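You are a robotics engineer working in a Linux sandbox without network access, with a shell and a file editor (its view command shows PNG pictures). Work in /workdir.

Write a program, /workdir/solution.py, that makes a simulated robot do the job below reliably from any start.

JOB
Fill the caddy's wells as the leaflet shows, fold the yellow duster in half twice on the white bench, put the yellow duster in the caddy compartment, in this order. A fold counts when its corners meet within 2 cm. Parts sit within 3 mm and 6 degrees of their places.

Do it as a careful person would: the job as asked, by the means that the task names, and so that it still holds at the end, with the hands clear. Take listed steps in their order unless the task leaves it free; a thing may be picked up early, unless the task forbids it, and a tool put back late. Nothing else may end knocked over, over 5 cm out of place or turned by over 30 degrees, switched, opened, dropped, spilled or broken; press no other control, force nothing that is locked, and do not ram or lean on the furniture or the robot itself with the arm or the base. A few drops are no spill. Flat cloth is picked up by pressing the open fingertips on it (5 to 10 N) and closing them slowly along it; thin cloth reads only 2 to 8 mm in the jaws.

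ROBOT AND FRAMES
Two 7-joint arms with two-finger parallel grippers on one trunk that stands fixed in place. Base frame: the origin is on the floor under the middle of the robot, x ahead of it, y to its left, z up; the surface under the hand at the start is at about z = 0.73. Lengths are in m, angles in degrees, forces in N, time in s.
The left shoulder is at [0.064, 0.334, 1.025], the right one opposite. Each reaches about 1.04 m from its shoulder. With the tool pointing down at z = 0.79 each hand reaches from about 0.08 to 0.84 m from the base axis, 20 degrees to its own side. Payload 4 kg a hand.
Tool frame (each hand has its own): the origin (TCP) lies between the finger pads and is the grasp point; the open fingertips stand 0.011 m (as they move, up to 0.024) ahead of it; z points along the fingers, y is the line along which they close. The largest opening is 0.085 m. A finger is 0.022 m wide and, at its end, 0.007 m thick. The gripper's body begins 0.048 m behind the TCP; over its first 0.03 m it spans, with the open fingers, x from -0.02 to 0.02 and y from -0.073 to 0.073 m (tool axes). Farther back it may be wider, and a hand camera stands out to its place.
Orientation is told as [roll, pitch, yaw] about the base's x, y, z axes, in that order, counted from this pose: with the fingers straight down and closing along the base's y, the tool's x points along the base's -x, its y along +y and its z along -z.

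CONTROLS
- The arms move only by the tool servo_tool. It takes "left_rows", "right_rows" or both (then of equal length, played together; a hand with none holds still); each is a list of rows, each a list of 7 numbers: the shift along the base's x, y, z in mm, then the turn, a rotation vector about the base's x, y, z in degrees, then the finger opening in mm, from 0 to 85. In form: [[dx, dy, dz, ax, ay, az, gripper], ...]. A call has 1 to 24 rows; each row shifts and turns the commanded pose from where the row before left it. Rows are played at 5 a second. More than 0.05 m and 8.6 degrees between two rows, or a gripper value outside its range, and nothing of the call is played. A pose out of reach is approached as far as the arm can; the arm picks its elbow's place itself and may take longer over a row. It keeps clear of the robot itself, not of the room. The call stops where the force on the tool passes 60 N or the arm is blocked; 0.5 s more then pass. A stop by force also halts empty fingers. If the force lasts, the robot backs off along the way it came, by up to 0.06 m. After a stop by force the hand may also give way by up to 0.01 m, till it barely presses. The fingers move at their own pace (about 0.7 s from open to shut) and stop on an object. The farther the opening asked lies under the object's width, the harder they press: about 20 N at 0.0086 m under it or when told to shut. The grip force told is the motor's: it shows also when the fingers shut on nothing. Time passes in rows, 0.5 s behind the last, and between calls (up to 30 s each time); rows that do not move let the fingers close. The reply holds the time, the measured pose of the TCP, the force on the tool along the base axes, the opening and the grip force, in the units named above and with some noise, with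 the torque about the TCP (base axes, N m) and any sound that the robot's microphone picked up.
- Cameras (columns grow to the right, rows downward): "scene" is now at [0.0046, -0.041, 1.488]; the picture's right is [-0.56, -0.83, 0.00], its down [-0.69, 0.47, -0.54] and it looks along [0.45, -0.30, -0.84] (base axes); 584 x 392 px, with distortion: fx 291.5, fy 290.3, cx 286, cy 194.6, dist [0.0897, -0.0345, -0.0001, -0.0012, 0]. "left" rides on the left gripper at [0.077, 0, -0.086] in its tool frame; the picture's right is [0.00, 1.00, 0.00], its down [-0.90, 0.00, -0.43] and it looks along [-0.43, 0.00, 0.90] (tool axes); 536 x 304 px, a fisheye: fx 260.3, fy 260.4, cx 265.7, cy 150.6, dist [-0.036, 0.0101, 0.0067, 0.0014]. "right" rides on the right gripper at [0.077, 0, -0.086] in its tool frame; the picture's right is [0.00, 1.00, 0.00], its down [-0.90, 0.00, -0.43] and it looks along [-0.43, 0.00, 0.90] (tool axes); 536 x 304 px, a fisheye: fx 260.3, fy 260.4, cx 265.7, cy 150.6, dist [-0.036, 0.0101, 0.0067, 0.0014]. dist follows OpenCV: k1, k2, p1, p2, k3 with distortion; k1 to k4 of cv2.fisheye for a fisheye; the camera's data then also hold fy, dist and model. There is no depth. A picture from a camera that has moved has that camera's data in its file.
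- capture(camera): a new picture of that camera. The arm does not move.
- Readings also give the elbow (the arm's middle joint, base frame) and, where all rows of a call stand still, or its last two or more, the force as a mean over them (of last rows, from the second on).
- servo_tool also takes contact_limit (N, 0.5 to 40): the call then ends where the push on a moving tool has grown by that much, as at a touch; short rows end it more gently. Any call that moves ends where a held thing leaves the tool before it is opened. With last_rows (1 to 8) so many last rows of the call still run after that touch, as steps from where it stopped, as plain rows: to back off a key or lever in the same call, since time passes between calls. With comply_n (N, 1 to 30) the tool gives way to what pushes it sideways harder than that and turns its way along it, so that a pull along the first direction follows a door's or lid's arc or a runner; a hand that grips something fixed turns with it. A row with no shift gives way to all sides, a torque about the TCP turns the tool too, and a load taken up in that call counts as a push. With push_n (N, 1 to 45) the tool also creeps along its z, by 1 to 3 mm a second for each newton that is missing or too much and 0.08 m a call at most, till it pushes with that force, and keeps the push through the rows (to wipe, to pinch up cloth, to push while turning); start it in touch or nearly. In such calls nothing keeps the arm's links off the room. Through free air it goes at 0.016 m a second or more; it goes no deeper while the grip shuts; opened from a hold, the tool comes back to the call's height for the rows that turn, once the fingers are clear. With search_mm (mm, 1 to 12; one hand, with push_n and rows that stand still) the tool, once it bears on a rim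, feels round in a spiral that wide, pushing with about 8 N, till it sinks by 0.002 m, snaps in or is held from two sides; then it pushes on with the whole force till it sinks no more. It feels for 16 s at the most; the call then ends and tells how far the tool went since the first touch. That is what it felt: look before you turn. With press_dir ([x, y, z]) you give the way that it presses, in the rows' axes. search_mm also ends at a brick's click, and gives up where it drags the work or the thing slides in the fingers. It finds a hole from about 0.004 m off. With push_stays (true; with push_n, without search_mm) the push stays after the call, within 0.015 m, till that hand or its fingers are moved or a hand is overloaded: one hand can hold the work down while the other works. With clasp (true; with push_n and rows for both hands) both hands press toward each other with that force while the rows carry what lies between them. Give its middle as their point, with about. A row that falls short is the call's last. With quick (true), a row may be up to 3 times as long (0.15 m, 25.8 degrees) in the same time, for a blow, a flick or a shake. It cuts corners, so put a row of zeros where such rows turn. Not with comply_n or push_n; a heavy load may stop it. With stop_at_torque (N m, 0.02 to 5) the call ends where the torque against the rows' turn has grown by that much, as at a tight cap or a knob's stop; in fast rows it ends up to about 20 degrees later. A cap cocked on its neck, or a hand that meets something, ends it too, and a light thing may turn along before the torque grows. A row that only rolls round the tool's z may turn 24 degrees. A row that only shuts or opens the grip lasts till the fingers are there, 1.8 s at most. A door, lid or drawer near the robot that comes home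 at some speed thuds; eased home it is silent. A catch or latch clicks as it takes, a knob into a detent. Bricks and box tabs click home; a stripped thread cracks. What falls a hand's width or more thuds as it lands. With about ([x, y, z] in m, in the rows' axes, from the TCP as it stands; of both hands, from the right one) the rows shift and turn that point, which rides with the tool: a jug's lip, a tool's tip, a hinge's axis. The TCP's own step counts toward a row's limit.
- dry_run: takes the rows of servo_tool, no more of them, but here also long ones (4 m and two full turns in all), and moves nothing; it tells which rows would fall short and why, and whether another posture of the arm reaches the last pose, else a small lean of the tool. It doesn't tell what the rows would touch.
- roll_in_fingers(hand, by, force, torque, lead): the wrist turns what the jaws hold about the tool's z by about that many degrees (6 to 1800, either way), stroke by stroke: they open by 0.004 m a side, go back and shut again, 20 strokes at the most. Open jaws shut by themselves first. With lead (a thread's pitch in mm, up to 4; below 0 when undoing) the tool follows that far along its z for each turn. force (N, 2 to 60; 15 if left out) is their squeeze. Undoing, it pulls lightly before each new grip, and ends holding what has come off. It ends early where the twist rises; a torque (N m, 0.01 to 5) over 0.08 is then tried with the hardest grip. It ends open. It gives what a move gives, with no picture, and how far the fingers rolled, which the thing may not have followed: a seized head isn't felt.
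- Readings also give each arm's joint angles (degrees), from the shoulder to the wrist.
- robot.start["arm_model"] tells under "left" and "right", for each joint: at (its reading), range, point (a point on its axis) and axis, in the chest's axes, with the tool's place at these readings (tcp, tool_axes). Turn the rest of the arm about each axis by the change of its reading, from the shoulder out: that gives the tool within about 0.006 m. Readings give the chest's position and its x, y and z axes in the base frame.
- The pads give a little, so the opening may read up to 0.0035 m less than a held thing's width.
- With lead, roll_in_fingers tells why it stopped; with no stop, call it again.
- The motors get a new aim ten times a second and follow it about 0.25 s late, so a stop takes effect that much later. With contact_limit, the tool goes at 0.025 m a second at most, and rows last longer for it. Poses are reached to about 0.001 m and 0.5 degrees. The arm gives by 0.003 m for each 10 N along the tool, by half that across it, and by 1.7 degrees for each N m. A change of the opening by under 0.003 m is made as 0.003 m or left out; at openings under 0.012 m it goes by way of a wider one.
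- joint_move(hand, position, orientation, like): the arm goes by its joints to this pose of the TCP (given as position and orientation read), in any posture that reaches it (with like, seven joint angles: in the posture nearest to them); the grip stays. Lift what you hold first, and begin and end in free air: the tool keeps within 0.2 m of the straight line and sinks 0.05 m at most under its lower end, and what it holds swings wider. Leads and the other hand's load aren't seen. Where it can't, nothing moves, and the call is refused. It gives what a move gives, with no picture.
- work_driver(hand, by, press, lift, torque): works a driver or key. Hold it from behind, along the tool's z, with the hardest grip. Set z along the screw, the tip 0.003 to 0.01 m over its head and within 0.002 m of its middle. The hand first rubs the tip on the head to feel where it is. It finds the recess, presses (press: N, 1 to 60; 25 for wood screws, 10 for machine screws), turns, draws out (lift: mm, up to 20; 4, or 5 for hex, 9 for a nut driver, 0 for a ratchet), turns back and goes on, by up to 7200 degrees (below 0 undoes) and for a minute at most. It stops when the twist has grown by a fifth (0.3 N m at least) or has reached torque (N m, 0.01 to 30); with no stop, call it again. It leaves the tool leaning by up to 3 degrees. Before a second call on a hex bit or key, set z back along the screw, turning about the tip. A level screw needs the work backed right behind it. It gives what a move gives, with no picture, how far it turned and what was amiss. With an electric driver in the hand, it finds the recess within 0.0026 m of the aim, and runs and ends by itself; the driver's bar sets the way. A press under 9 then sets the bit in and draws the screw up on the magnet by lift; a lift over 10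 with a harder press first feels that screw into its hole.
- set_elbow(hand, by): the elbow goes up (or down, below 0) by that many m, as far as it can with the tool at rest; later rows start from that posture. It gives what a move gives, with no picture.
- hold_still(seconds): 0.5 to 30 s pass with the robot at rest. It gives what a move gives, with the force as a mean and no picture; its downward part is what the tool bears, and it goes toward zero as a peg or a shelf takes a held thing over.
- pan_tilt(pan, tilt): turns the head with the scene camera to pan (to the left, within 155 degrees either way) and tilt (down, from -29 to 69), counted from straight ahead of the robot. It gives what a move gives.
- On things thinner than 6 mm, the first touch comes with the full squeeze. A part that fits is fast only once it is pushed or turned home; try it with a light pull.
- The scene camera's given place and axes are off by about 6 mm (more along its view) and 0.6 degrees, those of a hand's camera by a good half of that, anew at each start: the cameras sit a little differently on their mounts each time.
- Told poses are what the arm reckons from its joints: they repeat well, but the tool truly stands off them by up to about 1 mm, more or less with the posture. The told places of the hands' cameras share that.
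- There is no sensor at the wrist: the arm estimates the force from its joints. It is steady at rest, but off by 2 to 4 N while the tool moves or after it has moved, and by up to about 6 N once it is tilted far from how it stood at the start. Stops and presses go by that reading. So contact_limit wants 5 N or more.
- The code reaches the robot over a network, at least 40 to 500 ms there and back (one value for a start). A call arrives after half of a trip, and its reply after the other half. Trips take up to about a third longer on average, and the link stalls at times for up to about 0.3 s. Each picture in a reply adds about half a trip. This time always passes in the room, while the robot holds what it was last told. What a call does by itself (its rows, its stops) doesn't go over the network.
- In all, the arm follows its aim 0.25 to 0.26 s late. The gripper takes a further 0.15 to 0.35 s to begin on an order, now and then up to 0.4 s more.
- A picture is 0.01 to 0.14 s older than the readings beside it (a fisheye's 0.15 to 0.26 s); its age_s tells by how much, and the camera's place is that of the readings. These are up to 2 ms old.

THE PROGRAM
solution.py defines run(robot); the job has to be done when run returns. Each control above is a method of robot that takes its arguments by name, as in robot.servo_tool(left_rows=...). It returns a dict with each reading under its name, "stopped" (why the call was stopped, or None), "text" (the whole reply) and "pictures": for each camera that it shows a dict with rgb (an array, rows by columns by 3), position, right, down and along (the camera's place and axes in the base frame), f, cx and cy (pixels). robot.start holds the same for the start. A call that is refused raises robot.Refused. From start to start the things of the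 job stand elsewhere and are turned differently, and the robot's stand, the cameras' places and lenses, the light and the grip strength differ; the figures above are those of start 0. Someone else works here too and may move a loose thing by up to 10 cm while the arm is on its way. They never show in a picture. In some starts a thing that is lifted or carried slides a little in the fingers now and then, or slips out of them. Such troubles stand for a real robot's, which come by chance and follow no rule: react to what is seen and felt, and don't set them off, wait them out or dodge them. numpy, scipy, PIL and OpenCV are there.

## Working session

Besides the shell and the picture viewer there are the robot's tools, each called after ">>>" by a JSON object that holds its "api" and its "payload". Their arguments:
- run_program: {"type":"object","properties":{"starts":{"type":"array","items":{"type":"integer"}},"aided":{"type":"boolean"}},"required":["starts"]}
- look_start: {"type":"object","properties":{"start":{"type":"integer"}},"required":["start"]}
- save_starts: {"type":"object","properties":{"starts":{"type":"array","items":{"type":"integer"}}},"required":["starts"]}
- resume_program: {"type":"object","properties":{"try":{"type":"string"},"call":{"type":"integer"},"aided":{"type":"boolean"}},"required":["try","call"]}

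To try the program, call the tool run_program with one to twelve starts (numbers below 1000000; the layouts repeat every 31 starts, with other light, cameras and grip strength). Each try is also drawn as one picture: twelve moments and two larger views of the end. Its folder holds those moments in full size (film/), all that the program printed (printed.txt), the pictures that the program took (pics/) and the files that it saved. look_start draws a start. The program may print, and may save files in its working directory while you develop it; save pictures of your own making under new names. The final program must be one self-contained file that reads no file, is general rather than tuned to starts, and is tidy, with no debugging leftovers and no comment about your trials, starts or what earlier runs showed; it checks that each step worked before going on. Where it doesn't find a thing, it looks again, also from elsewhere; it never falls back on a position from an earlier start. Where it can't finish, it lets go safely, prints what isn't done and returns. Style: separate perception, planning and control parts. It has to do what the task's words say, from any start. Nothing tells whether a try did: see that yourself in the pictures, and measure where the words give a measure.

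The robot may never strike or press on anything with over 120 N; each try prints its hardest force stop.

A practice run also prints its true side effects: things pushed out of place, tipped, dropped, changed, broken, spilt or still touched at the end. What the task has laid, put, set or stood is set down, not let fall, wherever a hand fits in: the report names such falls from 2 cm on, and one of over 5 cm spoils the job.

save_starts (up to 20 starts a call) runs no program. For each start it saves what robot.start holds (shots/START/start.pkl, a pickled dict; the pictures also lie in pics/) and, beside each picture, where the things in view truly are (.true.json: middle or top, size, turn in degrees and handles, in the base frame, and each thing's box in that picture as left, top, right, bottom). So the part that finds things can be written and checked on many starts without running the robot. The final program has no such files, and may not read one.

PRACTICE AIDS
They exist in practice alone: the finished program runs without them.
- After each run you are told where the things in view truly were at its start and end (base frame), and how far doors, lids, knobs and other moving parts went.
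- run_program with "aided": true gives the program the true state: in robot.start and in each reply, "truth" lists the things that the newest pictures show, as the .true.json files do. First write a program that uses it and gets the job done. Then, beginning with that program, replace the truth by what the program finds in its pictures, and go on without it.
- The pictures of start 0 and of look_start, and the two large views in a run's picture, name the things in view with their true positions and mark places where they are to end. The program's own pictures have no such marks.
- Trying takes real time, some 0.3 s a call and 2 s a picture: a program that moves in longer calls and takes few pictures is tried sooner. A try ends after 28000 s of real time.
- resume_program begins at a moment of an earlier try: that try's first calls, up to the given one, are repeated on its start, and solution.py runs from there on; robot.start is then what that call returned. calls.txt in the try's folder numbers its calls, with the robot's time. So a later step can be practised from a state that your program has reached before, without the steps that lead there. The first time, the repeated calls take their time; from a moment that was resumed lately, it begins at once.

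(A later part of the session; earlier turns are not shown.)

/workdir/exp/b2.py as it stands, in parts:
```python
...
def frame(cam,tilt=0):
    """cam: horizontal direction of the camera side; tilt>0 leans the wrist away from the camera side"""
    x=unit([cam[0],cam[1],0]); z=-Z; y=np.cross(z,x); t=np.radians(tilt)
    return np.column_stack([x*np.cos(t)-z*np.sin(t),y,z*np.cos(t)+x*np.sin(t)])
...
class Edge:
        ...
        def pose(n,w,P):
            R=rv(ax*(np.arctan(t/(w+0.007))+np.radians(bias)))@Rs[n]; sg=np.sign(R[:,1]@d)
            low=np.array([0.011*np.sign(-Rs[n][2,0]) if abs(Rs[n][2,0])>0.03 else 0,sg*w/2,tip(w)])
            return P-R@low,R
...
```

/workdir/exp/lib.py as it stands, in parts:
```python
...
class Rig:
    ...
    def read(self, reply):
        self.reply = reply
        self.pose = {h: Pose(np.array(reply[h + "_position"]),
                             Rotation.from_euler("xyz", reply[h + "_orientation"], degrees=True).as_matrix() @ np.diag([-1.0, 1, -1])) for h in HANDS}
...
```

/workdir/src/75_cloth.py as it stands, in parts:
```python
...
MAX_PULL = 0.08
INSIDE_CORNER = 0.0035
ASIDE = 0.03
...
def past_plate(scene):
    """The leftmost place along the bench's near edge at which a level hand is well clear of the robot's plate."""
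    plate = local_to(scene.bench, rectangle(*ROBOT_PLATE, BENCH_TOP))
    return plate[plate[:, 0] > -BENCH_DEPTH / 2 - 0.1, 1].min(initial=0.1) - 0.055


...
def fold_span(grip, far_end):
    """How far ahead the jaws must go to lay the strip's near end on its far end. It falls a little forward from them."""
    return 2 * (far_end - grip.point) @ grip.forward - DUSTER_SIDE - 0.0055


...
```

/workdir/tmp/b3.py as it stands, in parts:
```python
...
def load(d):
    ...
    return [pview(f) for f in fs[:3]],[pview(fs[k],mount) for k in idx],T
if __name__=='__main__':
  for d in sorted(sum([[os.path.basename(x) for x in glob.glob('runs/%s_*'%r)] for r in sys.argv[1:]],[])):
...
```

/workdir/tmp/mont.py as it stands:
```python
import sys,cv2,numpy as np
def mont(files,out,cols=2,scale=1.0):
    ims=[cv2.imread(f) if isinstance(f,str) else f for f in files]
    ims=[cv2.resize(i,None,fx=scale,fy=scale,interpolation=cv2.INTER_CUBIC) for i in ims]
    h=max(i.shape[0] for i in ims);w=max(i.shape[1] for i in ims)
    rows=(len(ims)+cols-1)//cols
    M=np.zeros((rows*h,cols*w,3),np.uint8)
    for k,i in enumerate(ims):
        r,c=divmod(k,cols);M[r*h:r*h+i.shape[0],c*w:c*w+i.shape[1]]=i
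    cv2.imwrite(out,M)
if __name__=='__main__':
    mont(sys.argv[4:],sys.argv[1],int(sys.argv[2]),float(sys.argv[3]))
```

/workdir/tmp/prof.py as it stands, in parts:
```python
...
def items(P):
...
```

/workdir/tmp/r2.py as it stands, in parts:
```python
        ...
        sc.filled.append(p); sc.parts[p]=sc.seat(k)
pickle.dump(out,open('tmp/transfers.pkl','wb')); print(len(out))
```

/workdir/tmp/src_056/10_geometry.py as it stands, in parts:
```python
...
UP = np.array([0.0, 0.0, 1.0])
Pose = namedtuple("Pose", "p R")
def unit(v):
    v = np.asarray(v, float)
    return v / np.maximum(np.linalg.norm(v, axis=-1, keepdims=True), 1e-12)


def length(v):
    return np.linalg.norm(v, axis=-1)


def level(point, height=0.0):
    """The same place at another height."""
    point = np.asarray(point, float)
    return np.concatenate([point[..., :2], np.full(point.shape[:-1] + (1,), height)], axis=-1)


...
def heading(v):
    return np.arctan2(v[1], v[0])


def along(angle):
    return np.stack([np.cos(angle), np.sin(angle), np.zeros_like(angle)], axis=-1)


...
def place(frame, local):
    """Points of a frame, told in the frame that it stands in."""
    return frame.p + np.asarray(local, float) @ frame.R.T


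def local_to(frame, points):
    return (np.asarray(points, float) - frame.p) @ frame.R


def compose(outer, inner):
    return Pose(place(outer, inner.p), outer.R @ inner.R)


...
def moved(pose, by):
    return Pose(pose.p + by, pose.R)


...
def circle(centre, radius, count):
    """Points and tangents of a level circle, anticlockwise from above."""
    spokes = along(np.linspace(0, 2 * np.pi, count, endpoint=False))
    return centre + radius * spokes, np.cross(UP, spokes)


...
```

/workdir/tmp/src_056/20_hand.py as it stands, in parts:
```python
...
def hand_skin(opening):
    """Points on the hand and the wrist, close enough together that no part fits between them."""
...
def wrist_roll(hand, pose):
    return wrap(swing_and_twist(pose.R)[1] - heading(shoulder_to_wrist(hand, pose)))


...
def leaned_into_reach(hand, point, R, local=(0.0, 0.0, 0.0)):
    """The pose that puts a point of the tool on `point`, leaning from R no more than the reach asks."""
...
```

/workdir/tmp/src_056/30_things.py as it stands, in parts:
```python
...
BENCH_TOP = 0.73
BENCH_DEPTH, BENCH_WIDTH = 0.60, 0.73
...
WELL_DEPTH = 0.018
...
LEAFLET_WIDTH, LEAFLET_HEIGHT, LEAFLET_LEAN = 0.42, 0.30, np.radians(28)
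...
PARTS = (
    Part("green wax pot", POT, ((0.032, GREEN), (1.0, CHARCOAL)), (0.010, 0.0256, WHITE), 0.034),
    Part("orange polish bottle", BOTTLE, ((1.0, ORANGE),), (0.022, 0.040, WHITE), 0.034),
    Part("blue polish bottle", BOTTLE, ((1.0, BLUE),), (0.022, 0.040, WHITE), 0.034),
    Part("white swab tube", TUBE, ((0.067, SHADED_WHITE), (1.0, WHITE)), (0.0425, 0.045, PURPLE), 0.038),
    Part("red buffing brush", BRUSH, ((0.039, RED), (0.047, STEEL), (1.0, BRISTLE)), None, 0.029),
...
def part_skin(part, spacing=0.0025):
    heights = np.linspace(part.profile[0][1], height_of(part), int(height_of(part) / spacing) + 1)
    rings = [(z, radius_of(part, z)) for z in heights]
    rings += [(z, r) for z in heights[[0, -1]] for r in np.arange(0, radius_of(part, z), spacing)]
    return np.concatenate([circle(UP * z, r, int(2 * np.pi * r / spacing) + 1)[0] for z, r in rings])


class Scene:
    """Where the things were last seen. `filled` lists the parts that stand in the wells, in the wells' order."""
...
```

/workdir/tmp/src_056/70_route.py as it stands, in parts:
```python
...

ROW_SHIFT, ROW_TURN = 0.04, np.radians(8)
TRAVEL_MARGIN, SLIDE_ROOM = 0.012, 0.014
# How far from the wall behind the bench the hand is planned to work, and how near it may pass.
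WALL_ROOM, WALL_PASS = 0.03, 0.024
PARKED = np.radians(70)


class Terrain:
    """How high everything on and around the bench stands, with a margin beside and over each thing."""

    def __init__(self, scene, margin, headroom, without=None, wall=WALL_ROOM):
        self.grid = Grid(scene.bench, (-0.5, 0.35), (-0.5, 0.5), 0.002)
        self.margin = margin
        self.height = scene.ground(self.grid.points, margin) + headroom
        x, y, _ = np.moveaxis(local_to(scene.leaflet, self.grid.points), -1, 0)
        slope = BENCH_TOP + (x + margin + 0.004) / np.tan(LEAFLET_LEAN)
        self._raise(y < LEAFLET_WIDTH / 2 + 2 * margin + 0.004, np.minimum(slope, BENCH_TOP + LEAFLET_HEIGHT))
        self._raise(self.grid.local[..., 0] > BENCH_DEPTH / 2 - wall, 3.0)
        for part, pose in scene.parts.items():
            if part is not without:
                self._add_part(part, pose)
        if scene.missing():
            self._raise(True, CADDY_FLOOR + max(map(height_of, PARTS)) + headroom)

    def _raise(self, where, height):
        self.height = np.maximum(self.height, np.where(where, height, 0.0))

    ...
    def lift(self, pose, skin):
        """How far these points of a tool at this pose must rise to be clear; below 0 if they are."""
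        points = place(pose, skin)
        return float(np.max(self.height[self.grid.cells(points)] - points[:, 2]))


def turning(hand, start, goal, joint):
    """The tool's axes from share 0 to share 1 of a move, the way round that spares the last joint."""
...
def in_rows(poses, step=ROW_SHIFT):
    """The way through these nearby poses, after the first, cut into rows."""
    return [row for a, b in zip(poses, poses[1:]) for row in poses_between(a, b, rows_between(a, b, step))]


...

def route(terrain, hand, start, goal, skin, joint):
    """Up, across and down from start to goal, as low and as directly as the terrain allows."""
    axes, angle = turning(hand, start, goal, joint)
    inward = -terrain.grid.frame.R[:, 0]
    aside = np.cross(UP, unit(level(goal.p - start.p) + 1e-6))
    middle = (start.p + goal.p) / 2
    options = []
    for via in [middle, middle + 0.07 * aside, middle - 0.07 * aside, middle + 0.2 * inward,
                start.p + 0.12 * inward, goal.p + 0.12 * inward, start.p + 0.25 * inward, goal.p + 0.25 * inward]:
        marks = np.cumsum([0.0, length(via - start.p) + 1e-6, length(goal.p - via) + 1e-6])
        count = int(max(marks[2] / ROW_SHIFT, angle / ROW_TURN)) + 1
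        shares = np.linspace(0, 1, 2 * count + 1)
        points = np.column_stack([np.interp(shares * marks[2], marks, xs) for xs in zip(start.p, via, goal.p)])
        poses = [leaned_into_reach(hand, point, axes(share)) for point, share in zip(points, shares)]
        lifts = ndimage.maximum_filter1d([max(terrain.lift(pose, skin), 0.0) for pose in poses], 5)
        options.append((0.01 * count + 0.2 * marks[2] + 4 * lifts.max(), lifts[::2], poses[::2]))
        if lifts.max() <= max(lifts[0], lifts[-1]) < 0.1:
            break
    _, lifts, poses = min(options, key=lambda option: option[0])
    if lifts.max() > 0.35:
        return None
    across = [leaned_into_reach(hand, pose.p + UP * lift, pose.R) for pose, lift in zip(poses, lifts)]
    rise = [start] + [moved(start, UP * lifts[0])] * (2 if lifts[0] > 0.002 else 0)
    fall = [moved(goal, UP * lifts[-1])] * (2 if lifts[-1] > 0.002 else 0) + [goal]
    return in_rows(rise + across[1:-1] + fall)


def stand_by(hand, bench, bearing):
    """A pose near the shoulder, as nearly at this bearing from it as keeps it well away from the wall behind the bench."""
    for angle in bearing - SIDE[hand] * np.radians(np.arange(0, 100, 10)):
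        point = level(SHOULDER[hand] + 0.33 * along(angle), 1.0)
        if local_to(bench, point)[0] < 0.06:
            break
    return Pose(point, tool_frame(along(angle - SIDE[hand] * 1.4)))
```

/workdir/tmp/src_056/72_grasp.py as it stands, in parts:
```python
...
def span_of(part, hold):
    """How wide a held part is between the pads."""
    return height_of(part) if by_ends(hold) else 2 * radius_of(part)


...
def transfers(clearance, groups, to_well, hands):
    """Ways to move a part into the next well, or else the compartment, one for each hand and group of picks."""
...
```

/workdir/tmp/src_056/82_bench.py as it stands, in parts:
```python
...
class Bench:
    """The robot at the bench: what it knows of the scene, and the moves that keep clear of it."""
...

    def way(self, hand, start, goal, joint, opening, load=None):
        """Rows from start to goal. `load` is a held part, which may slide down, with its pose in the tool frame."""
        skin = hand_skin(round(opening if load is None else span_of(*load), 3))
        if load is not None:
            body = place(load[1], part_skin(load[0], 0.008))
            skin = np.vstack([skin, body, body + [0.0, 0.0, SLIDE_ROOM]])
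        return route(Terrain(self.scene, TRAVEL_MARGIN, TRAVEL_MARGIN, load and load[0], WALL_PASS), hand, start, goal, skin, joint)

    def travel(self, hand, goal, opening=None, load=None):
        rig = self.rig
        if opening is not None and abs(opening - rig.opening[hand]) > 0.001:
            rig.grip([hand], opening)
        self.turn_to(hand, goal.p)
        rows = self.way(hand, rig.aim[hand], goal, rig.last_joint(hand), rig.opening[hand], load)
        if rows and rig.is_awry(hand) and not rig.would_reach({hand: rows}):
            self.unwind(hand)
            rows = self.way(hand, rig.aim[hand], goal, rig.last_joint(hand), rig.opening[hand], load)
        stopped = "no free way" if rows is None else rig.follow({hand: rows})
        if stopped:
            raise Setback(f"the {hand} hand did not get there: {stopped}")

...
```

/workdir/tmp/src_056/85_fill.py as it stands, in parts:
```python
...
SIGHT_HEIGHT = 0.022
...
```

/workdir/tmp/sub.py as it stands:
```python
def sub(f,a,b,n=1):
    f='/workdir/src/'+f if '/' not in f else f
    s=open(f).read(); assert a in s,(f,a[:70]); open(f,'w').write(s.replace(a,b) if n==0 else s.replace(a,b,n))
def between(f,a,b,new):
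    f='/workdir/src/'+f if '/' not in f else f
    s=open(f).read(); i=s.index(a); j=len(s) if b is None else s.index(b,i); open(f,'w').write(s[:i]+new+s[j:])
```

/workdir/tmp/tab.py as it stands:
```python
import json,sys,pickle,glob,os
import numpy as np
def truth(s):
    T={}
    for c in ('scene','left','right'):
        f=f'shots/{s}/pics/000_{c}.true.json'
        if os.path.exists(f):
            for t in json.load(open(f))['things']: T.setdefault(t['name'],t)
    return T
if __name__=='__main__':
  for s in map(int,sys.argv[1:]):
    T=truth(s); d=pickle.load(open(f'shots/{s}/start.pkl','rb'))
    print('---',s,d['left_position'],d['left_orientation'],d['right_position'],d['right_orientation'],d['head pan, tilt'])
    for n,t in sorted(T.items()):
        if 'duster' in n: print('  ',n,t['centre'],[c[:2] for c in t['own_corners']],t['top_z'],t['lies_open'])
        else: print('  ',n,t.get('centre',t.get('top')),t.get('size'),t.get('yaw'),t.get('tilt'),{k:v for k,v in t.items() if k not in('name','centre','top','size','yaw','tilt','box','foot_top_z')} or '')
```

```bash
cd /workdir && cat > tmp/r3.py <<'P'
from dev import *
import time
byname={p.name:p for p in PARTS}
def cases():
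    for s,name,to_well,hand,pick,put,hold,B,C,L,board,parts,filled in pickle.load(open('tmp/transfers.pkl','rb')):
        sc=Scene(Pose(*B),Pose(*C),Pose(*L)); sc.board=Pose(*board); sc.parts={byname[n]:Pose(*v) for n,v in parts.items()}; sc.filled=[byname[n] for n in filled]
        part=byname[name]; pick,put,hold=Pose(*pick),Pose(*put),Pose(*hold)
        yield s,sc,part,to_well,hand,moved(pick,UP*.012),moved(put,UP*(SIGHT_HEIGHT+WELL_DEPTH*to_well)),hold
if __name__=='__main__':
  H=[]; t0=time.time()
  for s,sc,part,to_well,hand,st,goal,hold in cases():
    b=Bench.__new__(Bench); b.scene=sc
    rows=b.way(hand,st,goal,wrist_roll(hand,st),0.0,(part,hold))
    if rows is None: print(s,part.name,'NONE'); continue
    pts=np.array([local_to(sc.bench,place(compose(r,hold),part_skin(part,.008))) for r in rows])
    low=pts[:,:,2].min(1); mid=pts.mean(1); edge=np.minimum(mid[:,0]+.3,.365-abs(mid[:,1]))
    skin=np.vstack([hand_skin(round(span_of(part,hold),3)),place(hold,part_skin(part,.008))])
    free=max(m for m in (0,.002,.004,.006,.008,.010,.012) if m==0 or (T:=Terrain(sc,m,m,part,WALL_PASS)) and all(T.lift(r,skin)<=0 for r in rows[2:-2]))
    H.append((low.max(),low.mean(),len(rows),edge.min(),(edge<.04).sum(),(low>.08).sum(),free))
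    if low.max()>.085 or edge.min()<.025: print(s,part.name[:6],'W' if to_well else 'C',hand,'max %3.0f'%(low.max()*1000),'rows',len(rows),'edge %3.0f'%(edge.min()*1000),'(ends %3.0f %3.0f)'%(edge[0]*1000,edge[-1]*1000),(mid[0,:2]*1000).round(),(mid[-1,:2]*1000).round(),free)
  H=np.array(H); print(len(H),'pcts of max',np.percentile(H[:,0],[10,50,75,90,95,100]).round(3),'mean h',H[:,1].mean().round(4),'rows',H[:,2].sum(),'near edge',H[:,4].sum(),'high',H[:,5].sum(),'free',np.unique(H[:,6],return_counts=True),round(time.time()-t0))
P
PYTHONPATH=tmp:$PYTHONPATH python3 tmp/r3.py
```

```text
0 green  W right max  76 rows 7 edge  19 (ends  19  95) [-48. 346.] [-46. 270.] 0.012
0 orange W right max  93 rows 32 edge  54 (ends  54 147) [169. 311.] [-46. 218.] 0.012
0 white  W right max 103 rows 13 edge  31 (ends  31 239) [ 59. 334.] [-46. 126.] 0.012
0 red bu W right max 114 rows 17 edge  37 (ends  37 254) [108. 328.] [-46.  84.] 0.012
1 blue p W left max  65 rows 17 edge  21 (ends  21  63) [145. 344.] [-237.  103.] 0.012
2 blue p W left max 126 rows 13 edge  33 (ends  33 195) [-45. 332.] [-45. 170.] 0.012
2 white  W left max 125 rows 15 edge  42 (ends  42 239) [146. 323.] [-45. 126.] 0.012
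3 green  W left max 211 rows 17 edge  77 (ends  77  95) [173. 288.] [-46. 270.] 0.01
3 blue p W left max 126 rows 13 edge  28 (ends  28 195) [ 76. 337.] [-46. 170.] 0.012
4 orange W left max 197 rows 29 edge  89 (ends  89 117) [167. 276.] [-49. 248.] 0.004
5 green  W left max 110 rows 12 edge  46 (ends  46  54) [-90. 319.] [-246.  168.] 0.012
6 white  W left max 104 rows 19 edge  50 (ends  50  71) [117. 315.] [-229.  108.] 0.012
7 green  W left max 108 rows 16 edge  70 (ends 332  70) [ 44. -33.] [-51. 295.] 0.012
7 red bu W left max 113 rows 26 edge  65 (ends  65 252) [148. 300.] [-48. 109.] 0.012
8 white  W left max 124 rows 14 edge  42 (ends  42 243) [ 81. 323.] [-57.  96.] 0.012
8 red bu W left max 116 rows 16 edge  28 (ends  28 244) [ 23. 337.] [-56.  54.] 0.012
9 red bu W right max 116 rows 16 edge   4 (ends   4 254) [ 50. 361.] [-46.  84.] 0.012
10 orange W left max  86 rows 14 edge  67 (ends 354  67) [54. -2.] [-233.  108.] 0.012
10 blue p W left max  65 rows 14 edge  22 (ends  22  65) [ 43. 343.] [-235.  156.] 0.012
10 red bu W left max  68 rows 16 edge  14 (ends  37  62) [144. 328.] [-238.  242.] 0.012
11 blue p W left max 124 rows 17 edge  37 (ends  37 204) [122. 328.] [-44. 161.] 0.012
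12 blue p W right max  95 rows 9 edge  84 (ends  84 148) [ 61. 281.] [-43. 217.] 0.012
12 red bu W right max 115 rows 26 edge  44 (ends  44 233) [198. 321.] [-37. 132.] 0.01
13 blue p W left max 111 rows 10 edge  77 (ends  77 187) [ 37. 288.] [-61. 178.] 0.012
13 white  W left max 125 rows 15 edge  23 (ends  23 231) [109. 342.] [-55. 134.] 0.012
13 red bu C left max 188 rows 23 edge  76 (ends  86  76) [166. 279.] [-224.   81.] 0.004
14 blue p W left max 127 rows 11 edge  81 (ends  81 195) [ 55. 284.] [-46. 170.] 0.012
14 white  W left max 120 rows 28 edge  72 (ends  72 239) [137. 293.] [-46. 126.] 0.012
14 red bu W left max 117 rows 17 edge   4 (ends   4 254) [-16. 361.] [-46.  84.] 0.012
15 green  W left max 141 rows 13 edge  57 (ends  57  95) [108. 308.] [-46. 270.] 0.012
15 blue p W left max  94 rows 12 edge  16 (ends  16 195) [ 32. 349.] [-46. 170.] 0.012
15 red bu W right max 117 rows 17 edge  26 (ends  26 254) [-43. 339.] [-46.  84.] 0.012
16 blue p W left max 110 rows 12 edge  59 (ends  59 209) [  9. 306.] [-79. 156.] 0.012
16 white  C left max 100 rows 17 edge  65 (ends  68 105) [105. 297.] [-195.  174.] 0.012
17 green  W right max 109 rows 12 edge  66 (ends  66 105) [121. 299.] [-50. 260.] 0.012
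17 red bu W right max 114 rows 14 edge  89 (ends  89 260) [ 35. 276.] [-40.  74.] 0.012
18 blue p W left max 128 rows 26 edge  70 (ends  70 189) [172. 295.] [-66. 176.] 0.012
18 white  W left max 123 rows 18 edge  65 (ends  65 233) [ 95. 300.] [-67. 132.] 0.01
18 red bu W left max 114 rows 14 edge  79 (ends  79 233) [ 18. 286.] [-67.  90.] 0.012
19 green  W left max  98 rows 20 edge  26 (ends  26  78) [105. 339.] [-222.   -6.] 0.012
19 red bu W left max 115 rows 18 edge  39 (ends 330  39) [ 64. -35.] [-261.  176.] 0.012
20 green  W left max 149 rows 14 edge  44 (ends  44  65) [116. 321.] [-58. 300.] 0.01
20 orange W left max 109 rows 10 edge 117 (ends 224 117) [ 34. 141.] [-56. 248.] 0.012
20 blue p C right max  89 rows 17 edge 119 (ends 128 119) [-172.  168.] [-173.  246.] 0.012
20 blue p W right max  91 rows 8 edge 119 (ends 119 165) [-173.  246.] [-55. 200.] 0.012
21 orange W left max 118 rows 11 edge 137 (ends 276 137) [37. 89.] [-58. 228.] 0.012
22 white  W left max 125 rows 13 edge  41 (ends  41 243) [107. 324.] [-57. 113.] 0.012
23 white  W left max 156 rows 30 edge  84 (ends  84 239) [148. 281.] [-45. 126.] 0.008
23 red bu W left max 117 rows 17 edge  24 (ends  24 255) [-40. 341.] [-45.  84.] 0.012
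24 green  W left max 116 rows 14 edge  67 (ends  67 247) [153. 298.] [-53. 113.] 0.012
24 orange W left max  94 rows 11 edge 195 (ends 340 195) [47. 25.] [-105.  117.] 0.012
24 blue p W left max 123 rows 13 edge  77 (ends  77 147) [ 37. 288.] [-153.  120.] 0.012
24 white  W left max 105 rows 14 edge 103 (ends 272 103) [-28.  52.] [-197.  123.] 0.012
24 red bu W left max 116 rows 15 edge  61 (ends 193  61) [ 37. 172.] [-239.  126.] 0.012
25 orange W right max 124 rows 30 edge  77 (ends  78 147) [176. 287.] [-46. 218.] 0.012
25 white  W right max 125 rows 14 edge  60 (ends  60 239) [117. 305.] [-46. 126.] 0.012
26 white  W left max 107 rows 12 edge  79 (ends  79 239) [-221.  263.] [-46. 126.] 0.012
26 red bu W left max 114 rows 15 edge  44 (ends  44 254) [106. 321.] [-46.  84.] 0.012
27 blue p W left max 106 rows 25 edge  69 (ends  69 195) [144. 296.] [-46. 170.] 0.012
28 green  W left max 118 rows 12 edge 140 (ends 140 232) [ 21. 225.] [-68.  82.] 0.012
28 blue p W left max 105 rows 15 edge  54 (ends  54 132) [ 20. 311.] [-168.   82.] 0.012
28 white  W left max 104 rows 18 edge  88 (ends  90  88) [ 95. 275.] [-212.   82.] 0.012
28 red bu W left max 117 rows 15 edge  46 (ends 294  46) [-6. 16.] [-254.   82.] 0.012
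29 white  W left max 125 rows 15 edge  25 (ends  25 243) [-30. 340.] [-54. 122.] 0.012
30 blue p W right max 125 rows 13 edge  32 (ends  32 195) [-61. 333.] [-46. 170.] 0.012
30 white  W right max 105 rows 10 edge 195 (ends 195 239) [ 57. 170.] [-46. 126.] 0.012
30 red bu W right max 117 rows 15 edge  19 (ends  19 254) [ -2. 346.] [-46.  84.] 0.012
167 pcts of max [0.066 0.073 0.11  0.124 0.126 0.211] mean h 0.0633 rows 2107.0 near edge 76.0 high 484.0 free (array([0.004, 0.008, 0.01 , 0.012]), array([  2,   1,   4, 160])) 40
```

```bash
cd /workdir && cat > tmp/r4.py <<'P'
from r3 import *
def route2(terrain, hand, start, goal, skin, joint, more):
    axes, angle = turning(hand, start, goal, joint)
    inward = -terrain.grid.frame.R[:, 0]
    aside = np.cross(UP, unit(level(goal.p - start.p) + 1e-6))
    middle = (start.p + goal.p) / 2
    options = []
    vias=[middle, middle + 0.07 * aside, middle - 0.07 * aside, middle + 0.2 * inward, start.p + 0.12 * inward, goal.p + 0.12 * inward, start.p + 0.25 * inward, goal.p + 0.25 * inward]
    if more: vias+=[e.p+0.08*along(a) for e in (start,goal) for a in np.radians(np.arange(0,360,45))+heading(inward)]
    for via in vias:
        marks = np.cumsum([0.0, length(via - start.p) + 1e-6, length(goal.p - via) + 1e-6])
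        count = int(max(marks[2] / ROW_SHIFT, angle / ROW_TURN)) + 1
        shares = np.linspace(0, 1, 2 * count + 1)
        points = np.column_stack([np.interp(shares * marks[2], marks, xs) for xs in zip(start.p, via, goal.p)])
        poses = [leaned_into_reach(hand, point, axes(share)) for point, share in zip(points, shares)]
        lifts = ndimage.maximum_filter1d([max(terrain.lift(pose, skin), 0.0) for pose in poses], 5)
        l=local_to(terrain.grid.frame,points); edge=np.minimum(l[:,0]+.3,.365-abs(l[:,1]))
        options.append((0.01 * count + 0.2 * marks[2] + 4 * lifts.max()+more*(3*lifts.mean()+8*np.clip(.06-edge,0,1).mean()), lifts[::2], poses[::2]))
        if not more and lifts.max() <= max(lifts[0], lifts[-1]) < 0.1:
            break
    _, lifts, poses = min(options, key=lambda option: option[0])
    across = [leaned_into_reach(hand, pose.p + UP * lift, pose.R) for pose, lift in zip(poses, lifts)]
    rise = [start] + [moved(start, UP * lifts[0])] * (2 if lifts[0] > 0.002 else 0)
    fall = [moved(goal, UP * lifts[-1])] * (2 if lifts[-1] > 0.002 else 0) + [goal]
    return in_rows(rise + across[1:-1] + fall)
C=list(cases())
for margin,more in ((.012,0),(.007,0),(.012,1),(.007,1)):
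  H=[];t0=time.time()
  for s,sc,part,to_well,hand,st,goal,hold in C:
    body=place(hold,part_skin(part,.008)); skin=np.vstack([hand_skin(round(span_of(part,hold),3)),body,body+[0,0,SLIDE_ROOM]])
    rows=route2(Terrain(sc,margin,.012,part,WALL_PASS),hand,st,goal,skin,wrist_roll(hand,st),more)
    pts=np.array([local_to(sc.bench,place(compose(r,hold),part_skin(part,.008))) for r in rows])
    low=pts[:,:,2].min(1); mid=pts.mean(1); edge=np.minimum(mid[:,0]+.3,.365-abs(mid[:,1]))
    H.append((low.max(),low.mean(),len(rows),edge.min(),(edge<.05).sum(),(low>.08).sum()))
  H=np.array(H); print(margin,more,'pcts of max',np.percentile(H[:,0],[10,50,75,90,95,98,100]).round(3),'mean h',H[:,1].mean().round(4),'rows',H[:,2].sum(),'near edge',H[:,4].sum(),'high',H[:,5].sum(),round(time.time()-t0),flush=True)
P
PYTHONPATH=tmp:$PYTHONPATH python3 tmp/r4.py
```

```text
0.012 0 pcts of max [0.066 0.073 0.11  0.124 0.126 0.154 0.211] mean h 0.0633 rows 2107.0 near edge 128.0 high 484.0 9
0.007 0 pcts of max [0.065 0.07  0.095 0.115 0.12  0.122 0.168] mean h 0.0589 rows 2045.0 near edge 135.0 high 317.0 9
0.012 1 pcts of max [0.061 0.066 0.072 0.108 0.121 0.155 0.215] mean h 0.057 rows 2079.0 near edge 141.0 high 248.0 17
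0.007 1 pcts of max [0.061 0.062 0.07  0.084 0.099 0.109 0.169] mean h 0.0538 rows 2026.0 near edge 120.0 high 134.0 17
```

```bash
cd /workdir && cp -r src tmp/src_057 && grep -n "route(\|\.way(\|Terrain(\|TRAVEL_MARGIN\|SLIDE_ROOM" src/*.py exp/dbg.py exp/cl.py exp/f1.py | cut -c1-190 && cat > tmp/e.py <<'P'
from sub import *
f='src/70_route.py'
sub(f,'''ROW_SHIFT, ROW_TURN = 0.04, np.radians(8)
''','''ROW_SHIFT, LADEN_SHIFT, ROW_TURN = 0.04, 0.022, np.radians(8)
''')
sub(f,'''PARKED = np.radians(70)
''','''EDGE_ROOM = 0.08
PARKED = np.radians(70)
''')
sub(f,'''    def __init__(self, scene, margin, headroom, without=None, wall=WALL_ROOM):''','''    def __init__(self, scene, margin, headroom, without=None, wall=WALL_ROOM, by_leaflet=None):''')
sub(f,'''        self._raise(y < LEAFLET_WIDTH / 2 + 2 * margin + 0.004, np.minimum(slope, BENCH_TOP + LEAFLET_HEIGHT))''',
'''        self._raise(y < LEAFLET_WIDTH / 2 + (by_leaflet or 2 * margin + 0.004), np.minimum(slope, BENCH_TOP + LEAFLET_HEIGHT))''')
between(f,'def route(terrain','def stand_by','''def detours(bench, start, goal):
    """Points that a route may go by, the straight way first."""
    inward, aside = -bench.R[:, 0], np.cross(UP, unit(level(goal - start) + 1e-6))
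    middle = (start + goal) / 2
    return [middle, middle + 0.07 * aside, middle - 0.07 * aside, middle + 0.2 * inward,
            start + 0.12 * inward, goal + 0.12 * inward, start + 0.25 * inward, goal + 0.25 * inward]


def crossings(terrain, hand, start, goal, skin, joint, vias, step):
    """The way by each of these points: its cost, its poses, and how far each of them must rise to be clear."""
    axes, angle = turning(hand, start, goal, joint)
    for via in vias:
        marks = np.cumsum([0.0, length(via - start.p) + 1e-6, length(goal.p - via) + 1e-6])
        count = int(max(marks[2] / step, angle / ROW_TURN)) + 1
        shares = np.linspace(0, 1, 2 * count + 1)
        points = np.column_stack([np.interp(shares * marks[2], marks, xs) for xs in zip(start.p, via, goal.p)])
        poses = [leaned_into_reach(hand, point, axes(share)) for point, share in zip(points, shares)]
        lifts = ndimage.maximum_filter1d([max(terrain.lift(pose, skin), 0.0) for pose in poses], 5)
        yield Crossing(0.25 * step * count + 0.2 * marks[2] + 4 * lifts.max(), poses[::2], lifts[::2])


def up_and_over(hand, start, goal, crossing, step):
    """The rows of a way up, across and down; None if it would go unduly high."""
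    _, poses, lifts = crossing
    if lifts.max() > 0.35:
        return None
    across = [leaned_into_reach(hand, pose.p + UP * lift, pose.R) for pose, lift in zip(poses, lifts)]
    rise = [start] + [moved(start, UP * lifts[0])] * (2 if lifts[0] > 0.002 else 0)
    fall = [moved(goal, UP * lifts[-1])] * (2 if lifts[-1] > 0.002 else 0) + [goal]
    return in_rows(rise + across[1:-1] + fall, step)


def empty_route(scene, hand, start, goal, joint, opening):
    """From start to goal, as low and as directly as the terrain allows."""
    terrain, options = Terrain(scene, TRAVEL_MARGIN, TRAVEL_MARGIN, wall=WALL_PASS), []
    for way in crossings(terrain, hand, start, goal, hand_skin(round(opening, 3)), joint, detours(scene.bench, start.p, goal.p), ROW_SHIFT):
        options.append(way)
        if way.lifts.max() <= max(way.lifts[0], way.lifts[-1]) < 0.1:
            break
    return up_and_over(hand, start, goal, min(options, key=lambda way: way.cost), ROW_SHIFT)


def laden_route(scene, hand, start, goal, joint, part, hold):
    """From start to goal with a part, which may slide down or fall: slowly, low, and away from the bench's edge."""
    body = place(hold, part_skin(part, 0.008))
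    skin = np.vstack([hand_skin(round(span_of(part, hold), 3)), body, body + [0.0, 0.0, SLIDE_ROOM]])
    terrain = min((Terrain(scene, TRAVEL_MARGIN, TRAVEL_MARGIN, part, WALL_PASS, room) for room in (None, 0.018, 0.012)),
                  key=lambda terrain: max(terrain.lift(start, skin), terrain.lift(goal, skin), 0.04))
    vias = [*detours(scene.bench, start.p, goal.p), *circle(start.p, 0.08, 8)[0], *circle(goal.p, 0.08, 8)[0]]

    def cost(way):
        x, y, _ = local_to(scene.bench, [pose.p for pose in way.poses]).T
        inside = np.minimum(BENCH_DEPTH / 2 + x, BENCH_WIDTH / 2 - abs(y))
        return way.cost + np.mean(3 * way.lifts + 12 * np.maximum(EDGE_ROOM - inside, 0.0))

    return up_and_over(hand, start, goal, min(crossings(terrain, hand, start, goal, skin, joint, vias, LADEN_SHIFT), key=cost), LADEN_SHIFT)


''')
sub(f,'''PARKED = np.radians(70)
''','''PARKED = np.radians(70)
Crossing = namedtuple("Crossing", "cost poses lifts")
''')
between('src/82_bench.py','    def way(self','    def travel(','''    def way(self, hand, start, goal, joint, opening, load=None):
        """Rows from start to goal. `load` is a held part with its pose in the tool frame."""
        if load is None:
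            return empty_route(self.scene, hand, start, goal, joint, opening)
        return laden_route(self.scene, hand, start, goal, joint, *load)

''')
P
PYTHONPATH=tmp python3 tmp/e.py && PYTHONPATH=tmp:$PYTHONPATH python3 tmp/r3.py
```

```text
src/70_route.py:6:TRAVEL_MARGIN, SLIDE_ROOM = 0.012, 0.014
src/70_route.py:84:def route(terrain, hand, start, goal, skin, joint):
src/72_grasp.py:99:        self.terrains = [(Terrain(scene, margin, 0.001, part), cost) for margin, cost in MARGIN_COSTS]
src/75_cloth.py:38:    return Terrain(scene, 0.008, -0.004)
src/75_cloth.py:284:    terrain, high, options = Terrain(scene, 0.005, 0.001), CADDY_FLOOR + 0.19, []
src/82_bench.py:38:            skin = np.vstack([skin, body, body + [0.0, 0.0, SLIDE_ROOM]])
src/82_bench.py:39:        return route(Terrain(self.scene, TRAVEL_MARGIN, TRAVEL_MARGIN, load and load[0], WALL_PASS), hand, start, goal, skin, joint)
src/82_bench.py:46:        rows = self.way(hand, rig.aim[hand], goal, rig.last_joint(hand), rig.opening[hand], load)
src/82_bench.py:49:            rows = self.way(hand, rig.aim[hand], goal, rig.last_joint(hand), rig.opening[hand], load)
src/82_bench.py:130:        terrain = Terrain(self.scene, TRAVEL_MARGIN, TRAVEL_MARGIN)
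src/85_fill.py:73:            there = bench.way(hand, rig.aim[hand], transfer.pick, rig.last_joint(hand), opening)
src/85_fill.py:74:            onward = bench.way(hand, transfer.pick, transfer.put, wrist_roll(hand, transfer.pick), opening, load)
0 green  W right max  67 rows 17 edge  19 (ends  19  95) [-48. 346.] [-46. 270.] 0.012
1 blue p W left max  64 rows 26 edge  21 (ends  21  63) [145. 344.] [-237.  103.] 0.012
2 blue p W left max  91 rows 23 edge  33 (ends  33 195) [-45. 332.] [-45. 170.] 0.012
2 white  W left max 106 rows 26 edge  42 (ends  42 239) [146. 323.] [-45. 126.] 0.012
3 blue p W left max 110 rows 20 edge  28 (ends  28 195) [ 76. 337.] [-46. 170.] 0.012
4 orange W left max  90 rows 27 edge  35 (ends  89 117) [167. 276.] [-49. 248.] 0.004
7 red bu W left max 113 rows 28 edge  65 (ends  65 252) [148. 300.] [-48. 109.] 0.006
9 red bu W right max  61 rows 21 edge   4 (ends   4 254) [ 50. 361.] [-46.  84.] 0.012
10 blue p W left max  64 rows 23 edge  22 (ends  22  65) [ 43. 343.] [-235.  156.] 0.012
11 blue p W left max 111 rows 39 edge  37 (ends  37 204) [122. 328.] [-44. 161.] 0.01
12 red bu W right max 114 rows 34 edge  44 (ends  44 233) [198. 321.] [-37. 132.] 0.01
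13 white  W left max 105 rows 24 edge  23 (ends  23 231) [109. 342.] [-55. 134.] 0.012
13 red bu C left max  88 rows 31 edge  76 (ends  86  76) [166. 279.] [-224.   81.] 0.004
14 white  W left max 121 rows 32 edge  72 (ends  72 239) [137. 293.] [-46. 126.] 0.012
14 red bu W left max  64 rows 23 edge   4 (ends   4 254) [-16. 361.] [-46.  84.] 0.012
15 blue p W left max  61 rows 17 edge  16 (ends  16 195) [ 32. 349.] [-46. 170.] 0.012
15 red bu W right max  90 rows 27 edge  26 (ends  26 254) [-43. 339.] [-46.  84.] 0.012
16 white  C left max  87 rows 26 edge  68 (ends  68 105) [105. 297.] [-195.  174.] 0.012
17 green  W right max 113 rows 18 edge  66 (ends  66 105) [121. 299.] [-50. 260.] 0.012
18 blue p W left max 118 rows 27 edge  70 (ends  70 189) [172. 295.] [-66. 176.] 0.008
18 white  W left max 102 rows 24 edge  65 (ends  65 233) [ 95. 300.] [-67. 132.] 0.01
19 green  W left max  96 rows 33 edge  26 (ends  26  78) [105. 339.] [-222.   -6.] 0.012
19 red bu W left max 102 rows 27 edge  39 (ends 330  39) [ 64. -35.] [-261.  176.] 0.012
20 blue p C right max  88 rows 19 edge 119 (ends 128 119) [-172.  168.] [-173.  246.] 0.012
23 white  W left max 121 rows 32 edge  83 (ends  84 239) [148. 281.] [-45. 126.] 0.006
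23 red bu W left max  90 rows 28 edge  24 (ends  24 255) [-40. 341.] [-45.  84.] 0.012
24 green  W left max  93 rows 23 edge  67 (ends  67 247) [153. 298.] [-53. 113.] 0.008
24 orange W left max  94 rows 16 edge 195 (ends 340 195) [47. 25.] [-105.  117.] 0.012
25 orange W right max  95 rows 32 edge  78 (ends  78 147) [176. 287.] [-46. 218.] 0.006
27 blue p W left max 110 rows 27 edge  69 (ends  69 195) [144. 296.] [-46. 170.] 0.006
29 white  W left max  89 rows 23 edge  25 (ends  25 243) [-30. 340.] [-54. 122.] 0.012
30 red bu W right max  61 rows 20 edge  19 (ends  19 254) [ -2. 346.] [-46.  84.] 0.012
167 pcts of max [0.061 0.063 0.067 0.092 0.109 0.121] mean h 0.0545 rows 2967.0 near edge 93.0 high 215.0 free (array([0.004, 0.006, 0.008, 0.01 , 0.012]), array([  2,   5,   3,   4, 153])) 71
```

```bash
cd /workdir && cat > tmp/e.py <<'P'
from sub import *
f='src/70_route.py'
sub(f,'''        return way.cost + np.mean(3 * way.lifts + 12 * np.maximum(EDGE_ROOM - inside, 0.0))''','''        return way.cost + np.sum(0.2 * way.lifts + 0.6 * np.maximum(EDGE_ROOM - inside, 0.0))''')
P
PYTHONPATH=tmp python3 tmp/e.py && PYTHONPATH=tmp:$PYTHONPATH python3 tmp/r3.py | tail -32
cat > tmp/r5.py <<'P'
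from r3 import *
old={}
for f in sorted(glob.glob('/workdir/tmp/src_057/*.py')): exec(compile(open(f).read(),f,'exec'),old)
C=list(cases()); bad=0; short=[]
for s,sc,part,to_well,hand,st,goal,hold in C[::3]:
    a=empty_route(sc,hand,moved(goal,UP*.04),st,wrist_roll(hand,goal),.05)
    b=old['route'](Terrain(sc,.012,.012,None,WALL_PASS),hand,moved(goal,UP*.04),st,hand_skin(.05),wrist_roll(hand,goal))
    bad+= len(a)!=len(b) or not all(np.allclose(x.p,y.p) for x,y in zip(a,b))
    r=laden_route(sc,hand,moved(goal,[.002,0,0]),goal,wrist_roll(hand,goal),part,hold); short.append(max(length(level(x.p-goal.p)) for x in r))
print(bad,max(short))
P
PYTHONPATH=tmp:$PYTHONPATH python3 tmp/r5.py
```

```text
3 blue p W left max 118 rows 19 edge  28 (ends  28 195) [ 76. 337.] [-46. 170.] 0.012
4 orange W left max  90 rows 27 edge  35 (ends  89 117) [167. 276.] [-49. 248.] 0.004
7 red bu W left max 113 rows 28 edge  65 (ends  65 252) [148. 300.] [-48. 109.] 0.006
9 red bu W right max  61 rows 21 edge   4 (ends   4 254) [ 50. 361.] [-46.  84.] 0.012
10 blue p W left max  64 rows 23 edge  22 (ends  22  65) [ 43. 343.] [-235.  156.] 0.012
11 blue p W left max 135 rows 28 edge  37 (ends  37 204) [122. 328.] [-44. 161.] 0.012
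12 red bu W right max 115 rows 30 edge  44 (ends  44 233) [198. 321.] [-37. 132.] 0.01
13 white  W left max 105 rows 24 edge  23 (ends  23 231) [109. 342.] [-55. 134.] 0.012
13 red bu C left max  88 rows 31 edge  76 (ends  86  76) [166. 279.] [-224.   81.] 0.004
14 white  W left max 120 rows 31 edge  72 (ends  72 239) [137. 293.] [-46. 126.] 0.012
14 red bu W left max  64 rows 23 edge   4 (ends   4 254) [-16. 361.] [-46.  84.] 0.012
15 green  W left max 109 rows 17 edge  57 (ends  57  95) [108. 308.] [-46. 270.] 0.01
15 blue p W left max  61 rows 17 edge  16 (ends  16 195) [ 32. 349.] [-46. 170.] 0.012
15 red bu W right max  90 rows 24 edge  26 (ends  26 254) [-43. 339.] [-46.  84.] 0.012
16 white  C left max  87 rows 26 edge  68 (ends  68 105) [105. 297.] [-195.  174.] 0.012
17 green  W right max  65 rows 16 edge  22 (ends  66 105) [121. 299.] [-50. 260.] 0.012
18 blue p W left max 118 rows 27 edge  70 (ends  70 189) [172. 295.] [-66. 176.] 0.008
18 white  W left max 118 rows 25 edge  65 (ends  65 233) [ 95. 300.] [-67. 132.] 0.01
19 green  W left max  96 rows 33 edge  26 (ends  26  78) [105. 339.] [-222.   -6.] 0.012
19 red bu W left max 102 rows 27 edge  39 (ends 330  39) [ 64. -35.] [-261.  176.] 0.012
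20 blue p C right max  88 rows 19 edge 119 (ends 128 119) [-172.  168.] [-173.  246.] 0.012
22 white  W left max 118 rows 25 edge  41 (ends  41 243) [107. 324.] [-57. 113.] 0.012
23 white  W left max 121 rows 32 edge  83 (ends  84 239) [148. 281.] [-45. 126.] 0.006
23 red bu W left max  90 rows 24 edge  24 (ends  24 255) [-40. 341.] [-45.  84.] 0.012
24 green  W left max  93 rows 23 edge  67 (ends  67 247) [153. 298.] [-53. 113.] 0.008
24 orange W left max  94 rows 16 edge 195 (ends 340 195) [47. 25.] [-105.  117.] 0.012
25 orange W right max  95 rows 32 edge  78 (ends  78 147) [176. 287.] [-46. 218.] 0.006
27 blue p W left max 110 rows 27 edge  69 (ends  69 195) [144. 296.] [-46. 170.] 0.006
28 orange W left max  87 rows 15 edge 180 (ends 213 180) [ 18. 152.] [-120.   82.] 0.012
29 white  W left max  89 rows 23 edge  25 (ends  25 243) [-30. 340.] [-54. 122.] 0.012
30 red bu W right max  61 rows 20 edge  19 (ends  19 254) [ -2. 346.] [-46.  84.] 0.012
167 pcts of max [0.061 0.063 0.068 0.094 0.117 0.135] mean h 0.0549 rows 2894.0 near edge 99.0 high 240.0 free (array([0.004, 0.006, 0.008, 0.01 , 0.012]), array([  2,   5,   2,   4, 154])) 73
0 0.0020000000000000018
```

```bash
cd /workdir && cat > tmp/e.py <<'P'
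from sub import *
f='src/70_route.py'
sub(f,'0.6 * np.maximum(EDGE_ROOM','1.5 * np.maximum(EDGE_ROOM')
sub(f,'EDGE_ROOM = 0.08','EDGE_ROOM = 0.07')
sub('src/75_cloth.py','INSIDE_CORNER = 0.0035','INSIDE_CORNER = 0.002')
sub('src/75_cloth.py','DUSTER_SIDE - 0.0055','DUSTER_SIDE - 0.0065')
P
PYTHONPATH=tmp python3 tmp/e.py && PYTHONPATH=tmp:$PYTHONPATH python3 tmp/r3.py | grep "^4 \|^17 \|^3 \|^10 \|pcts"; ./final.sh; ./build.sh exp/dbg.py exp/cl.py exp/f1.py
```

```text
3 blue p W left max 118 rows 19 edge  28 (ends  28 195) [ 76. 337.] [-46. 170.] 0.012
4 orange W left max  96 rows 32 edge  62 (ends  89 117) [167. 276.] [-49. 248.] 0.004
10 blue p W left max  64 rows 24 edge  22 (ends  22  65) [ 43. 343.] [-235.  156.] 0.012
17 green  W right max 113 rows 18 edge  66 (ends  66 105) [121. 299.] [-50. 260.] 0.012
167 pcts of max [0.061 0.063 0.069 0.098 0.114 0.135] mean h 0.0553 rows 2922.0 near edge 89.0 high 266.0 free (array([0.004, 0.006, 0.008, 0.01 , 0.012]), array([  2,   5,   2,   4, 154])) 69
2821 lines; leftovers: ['log(']
unused top: []
unused methods: []
longest lines [150, 148, 145, 145, 145] 24
2951 solution.py
```

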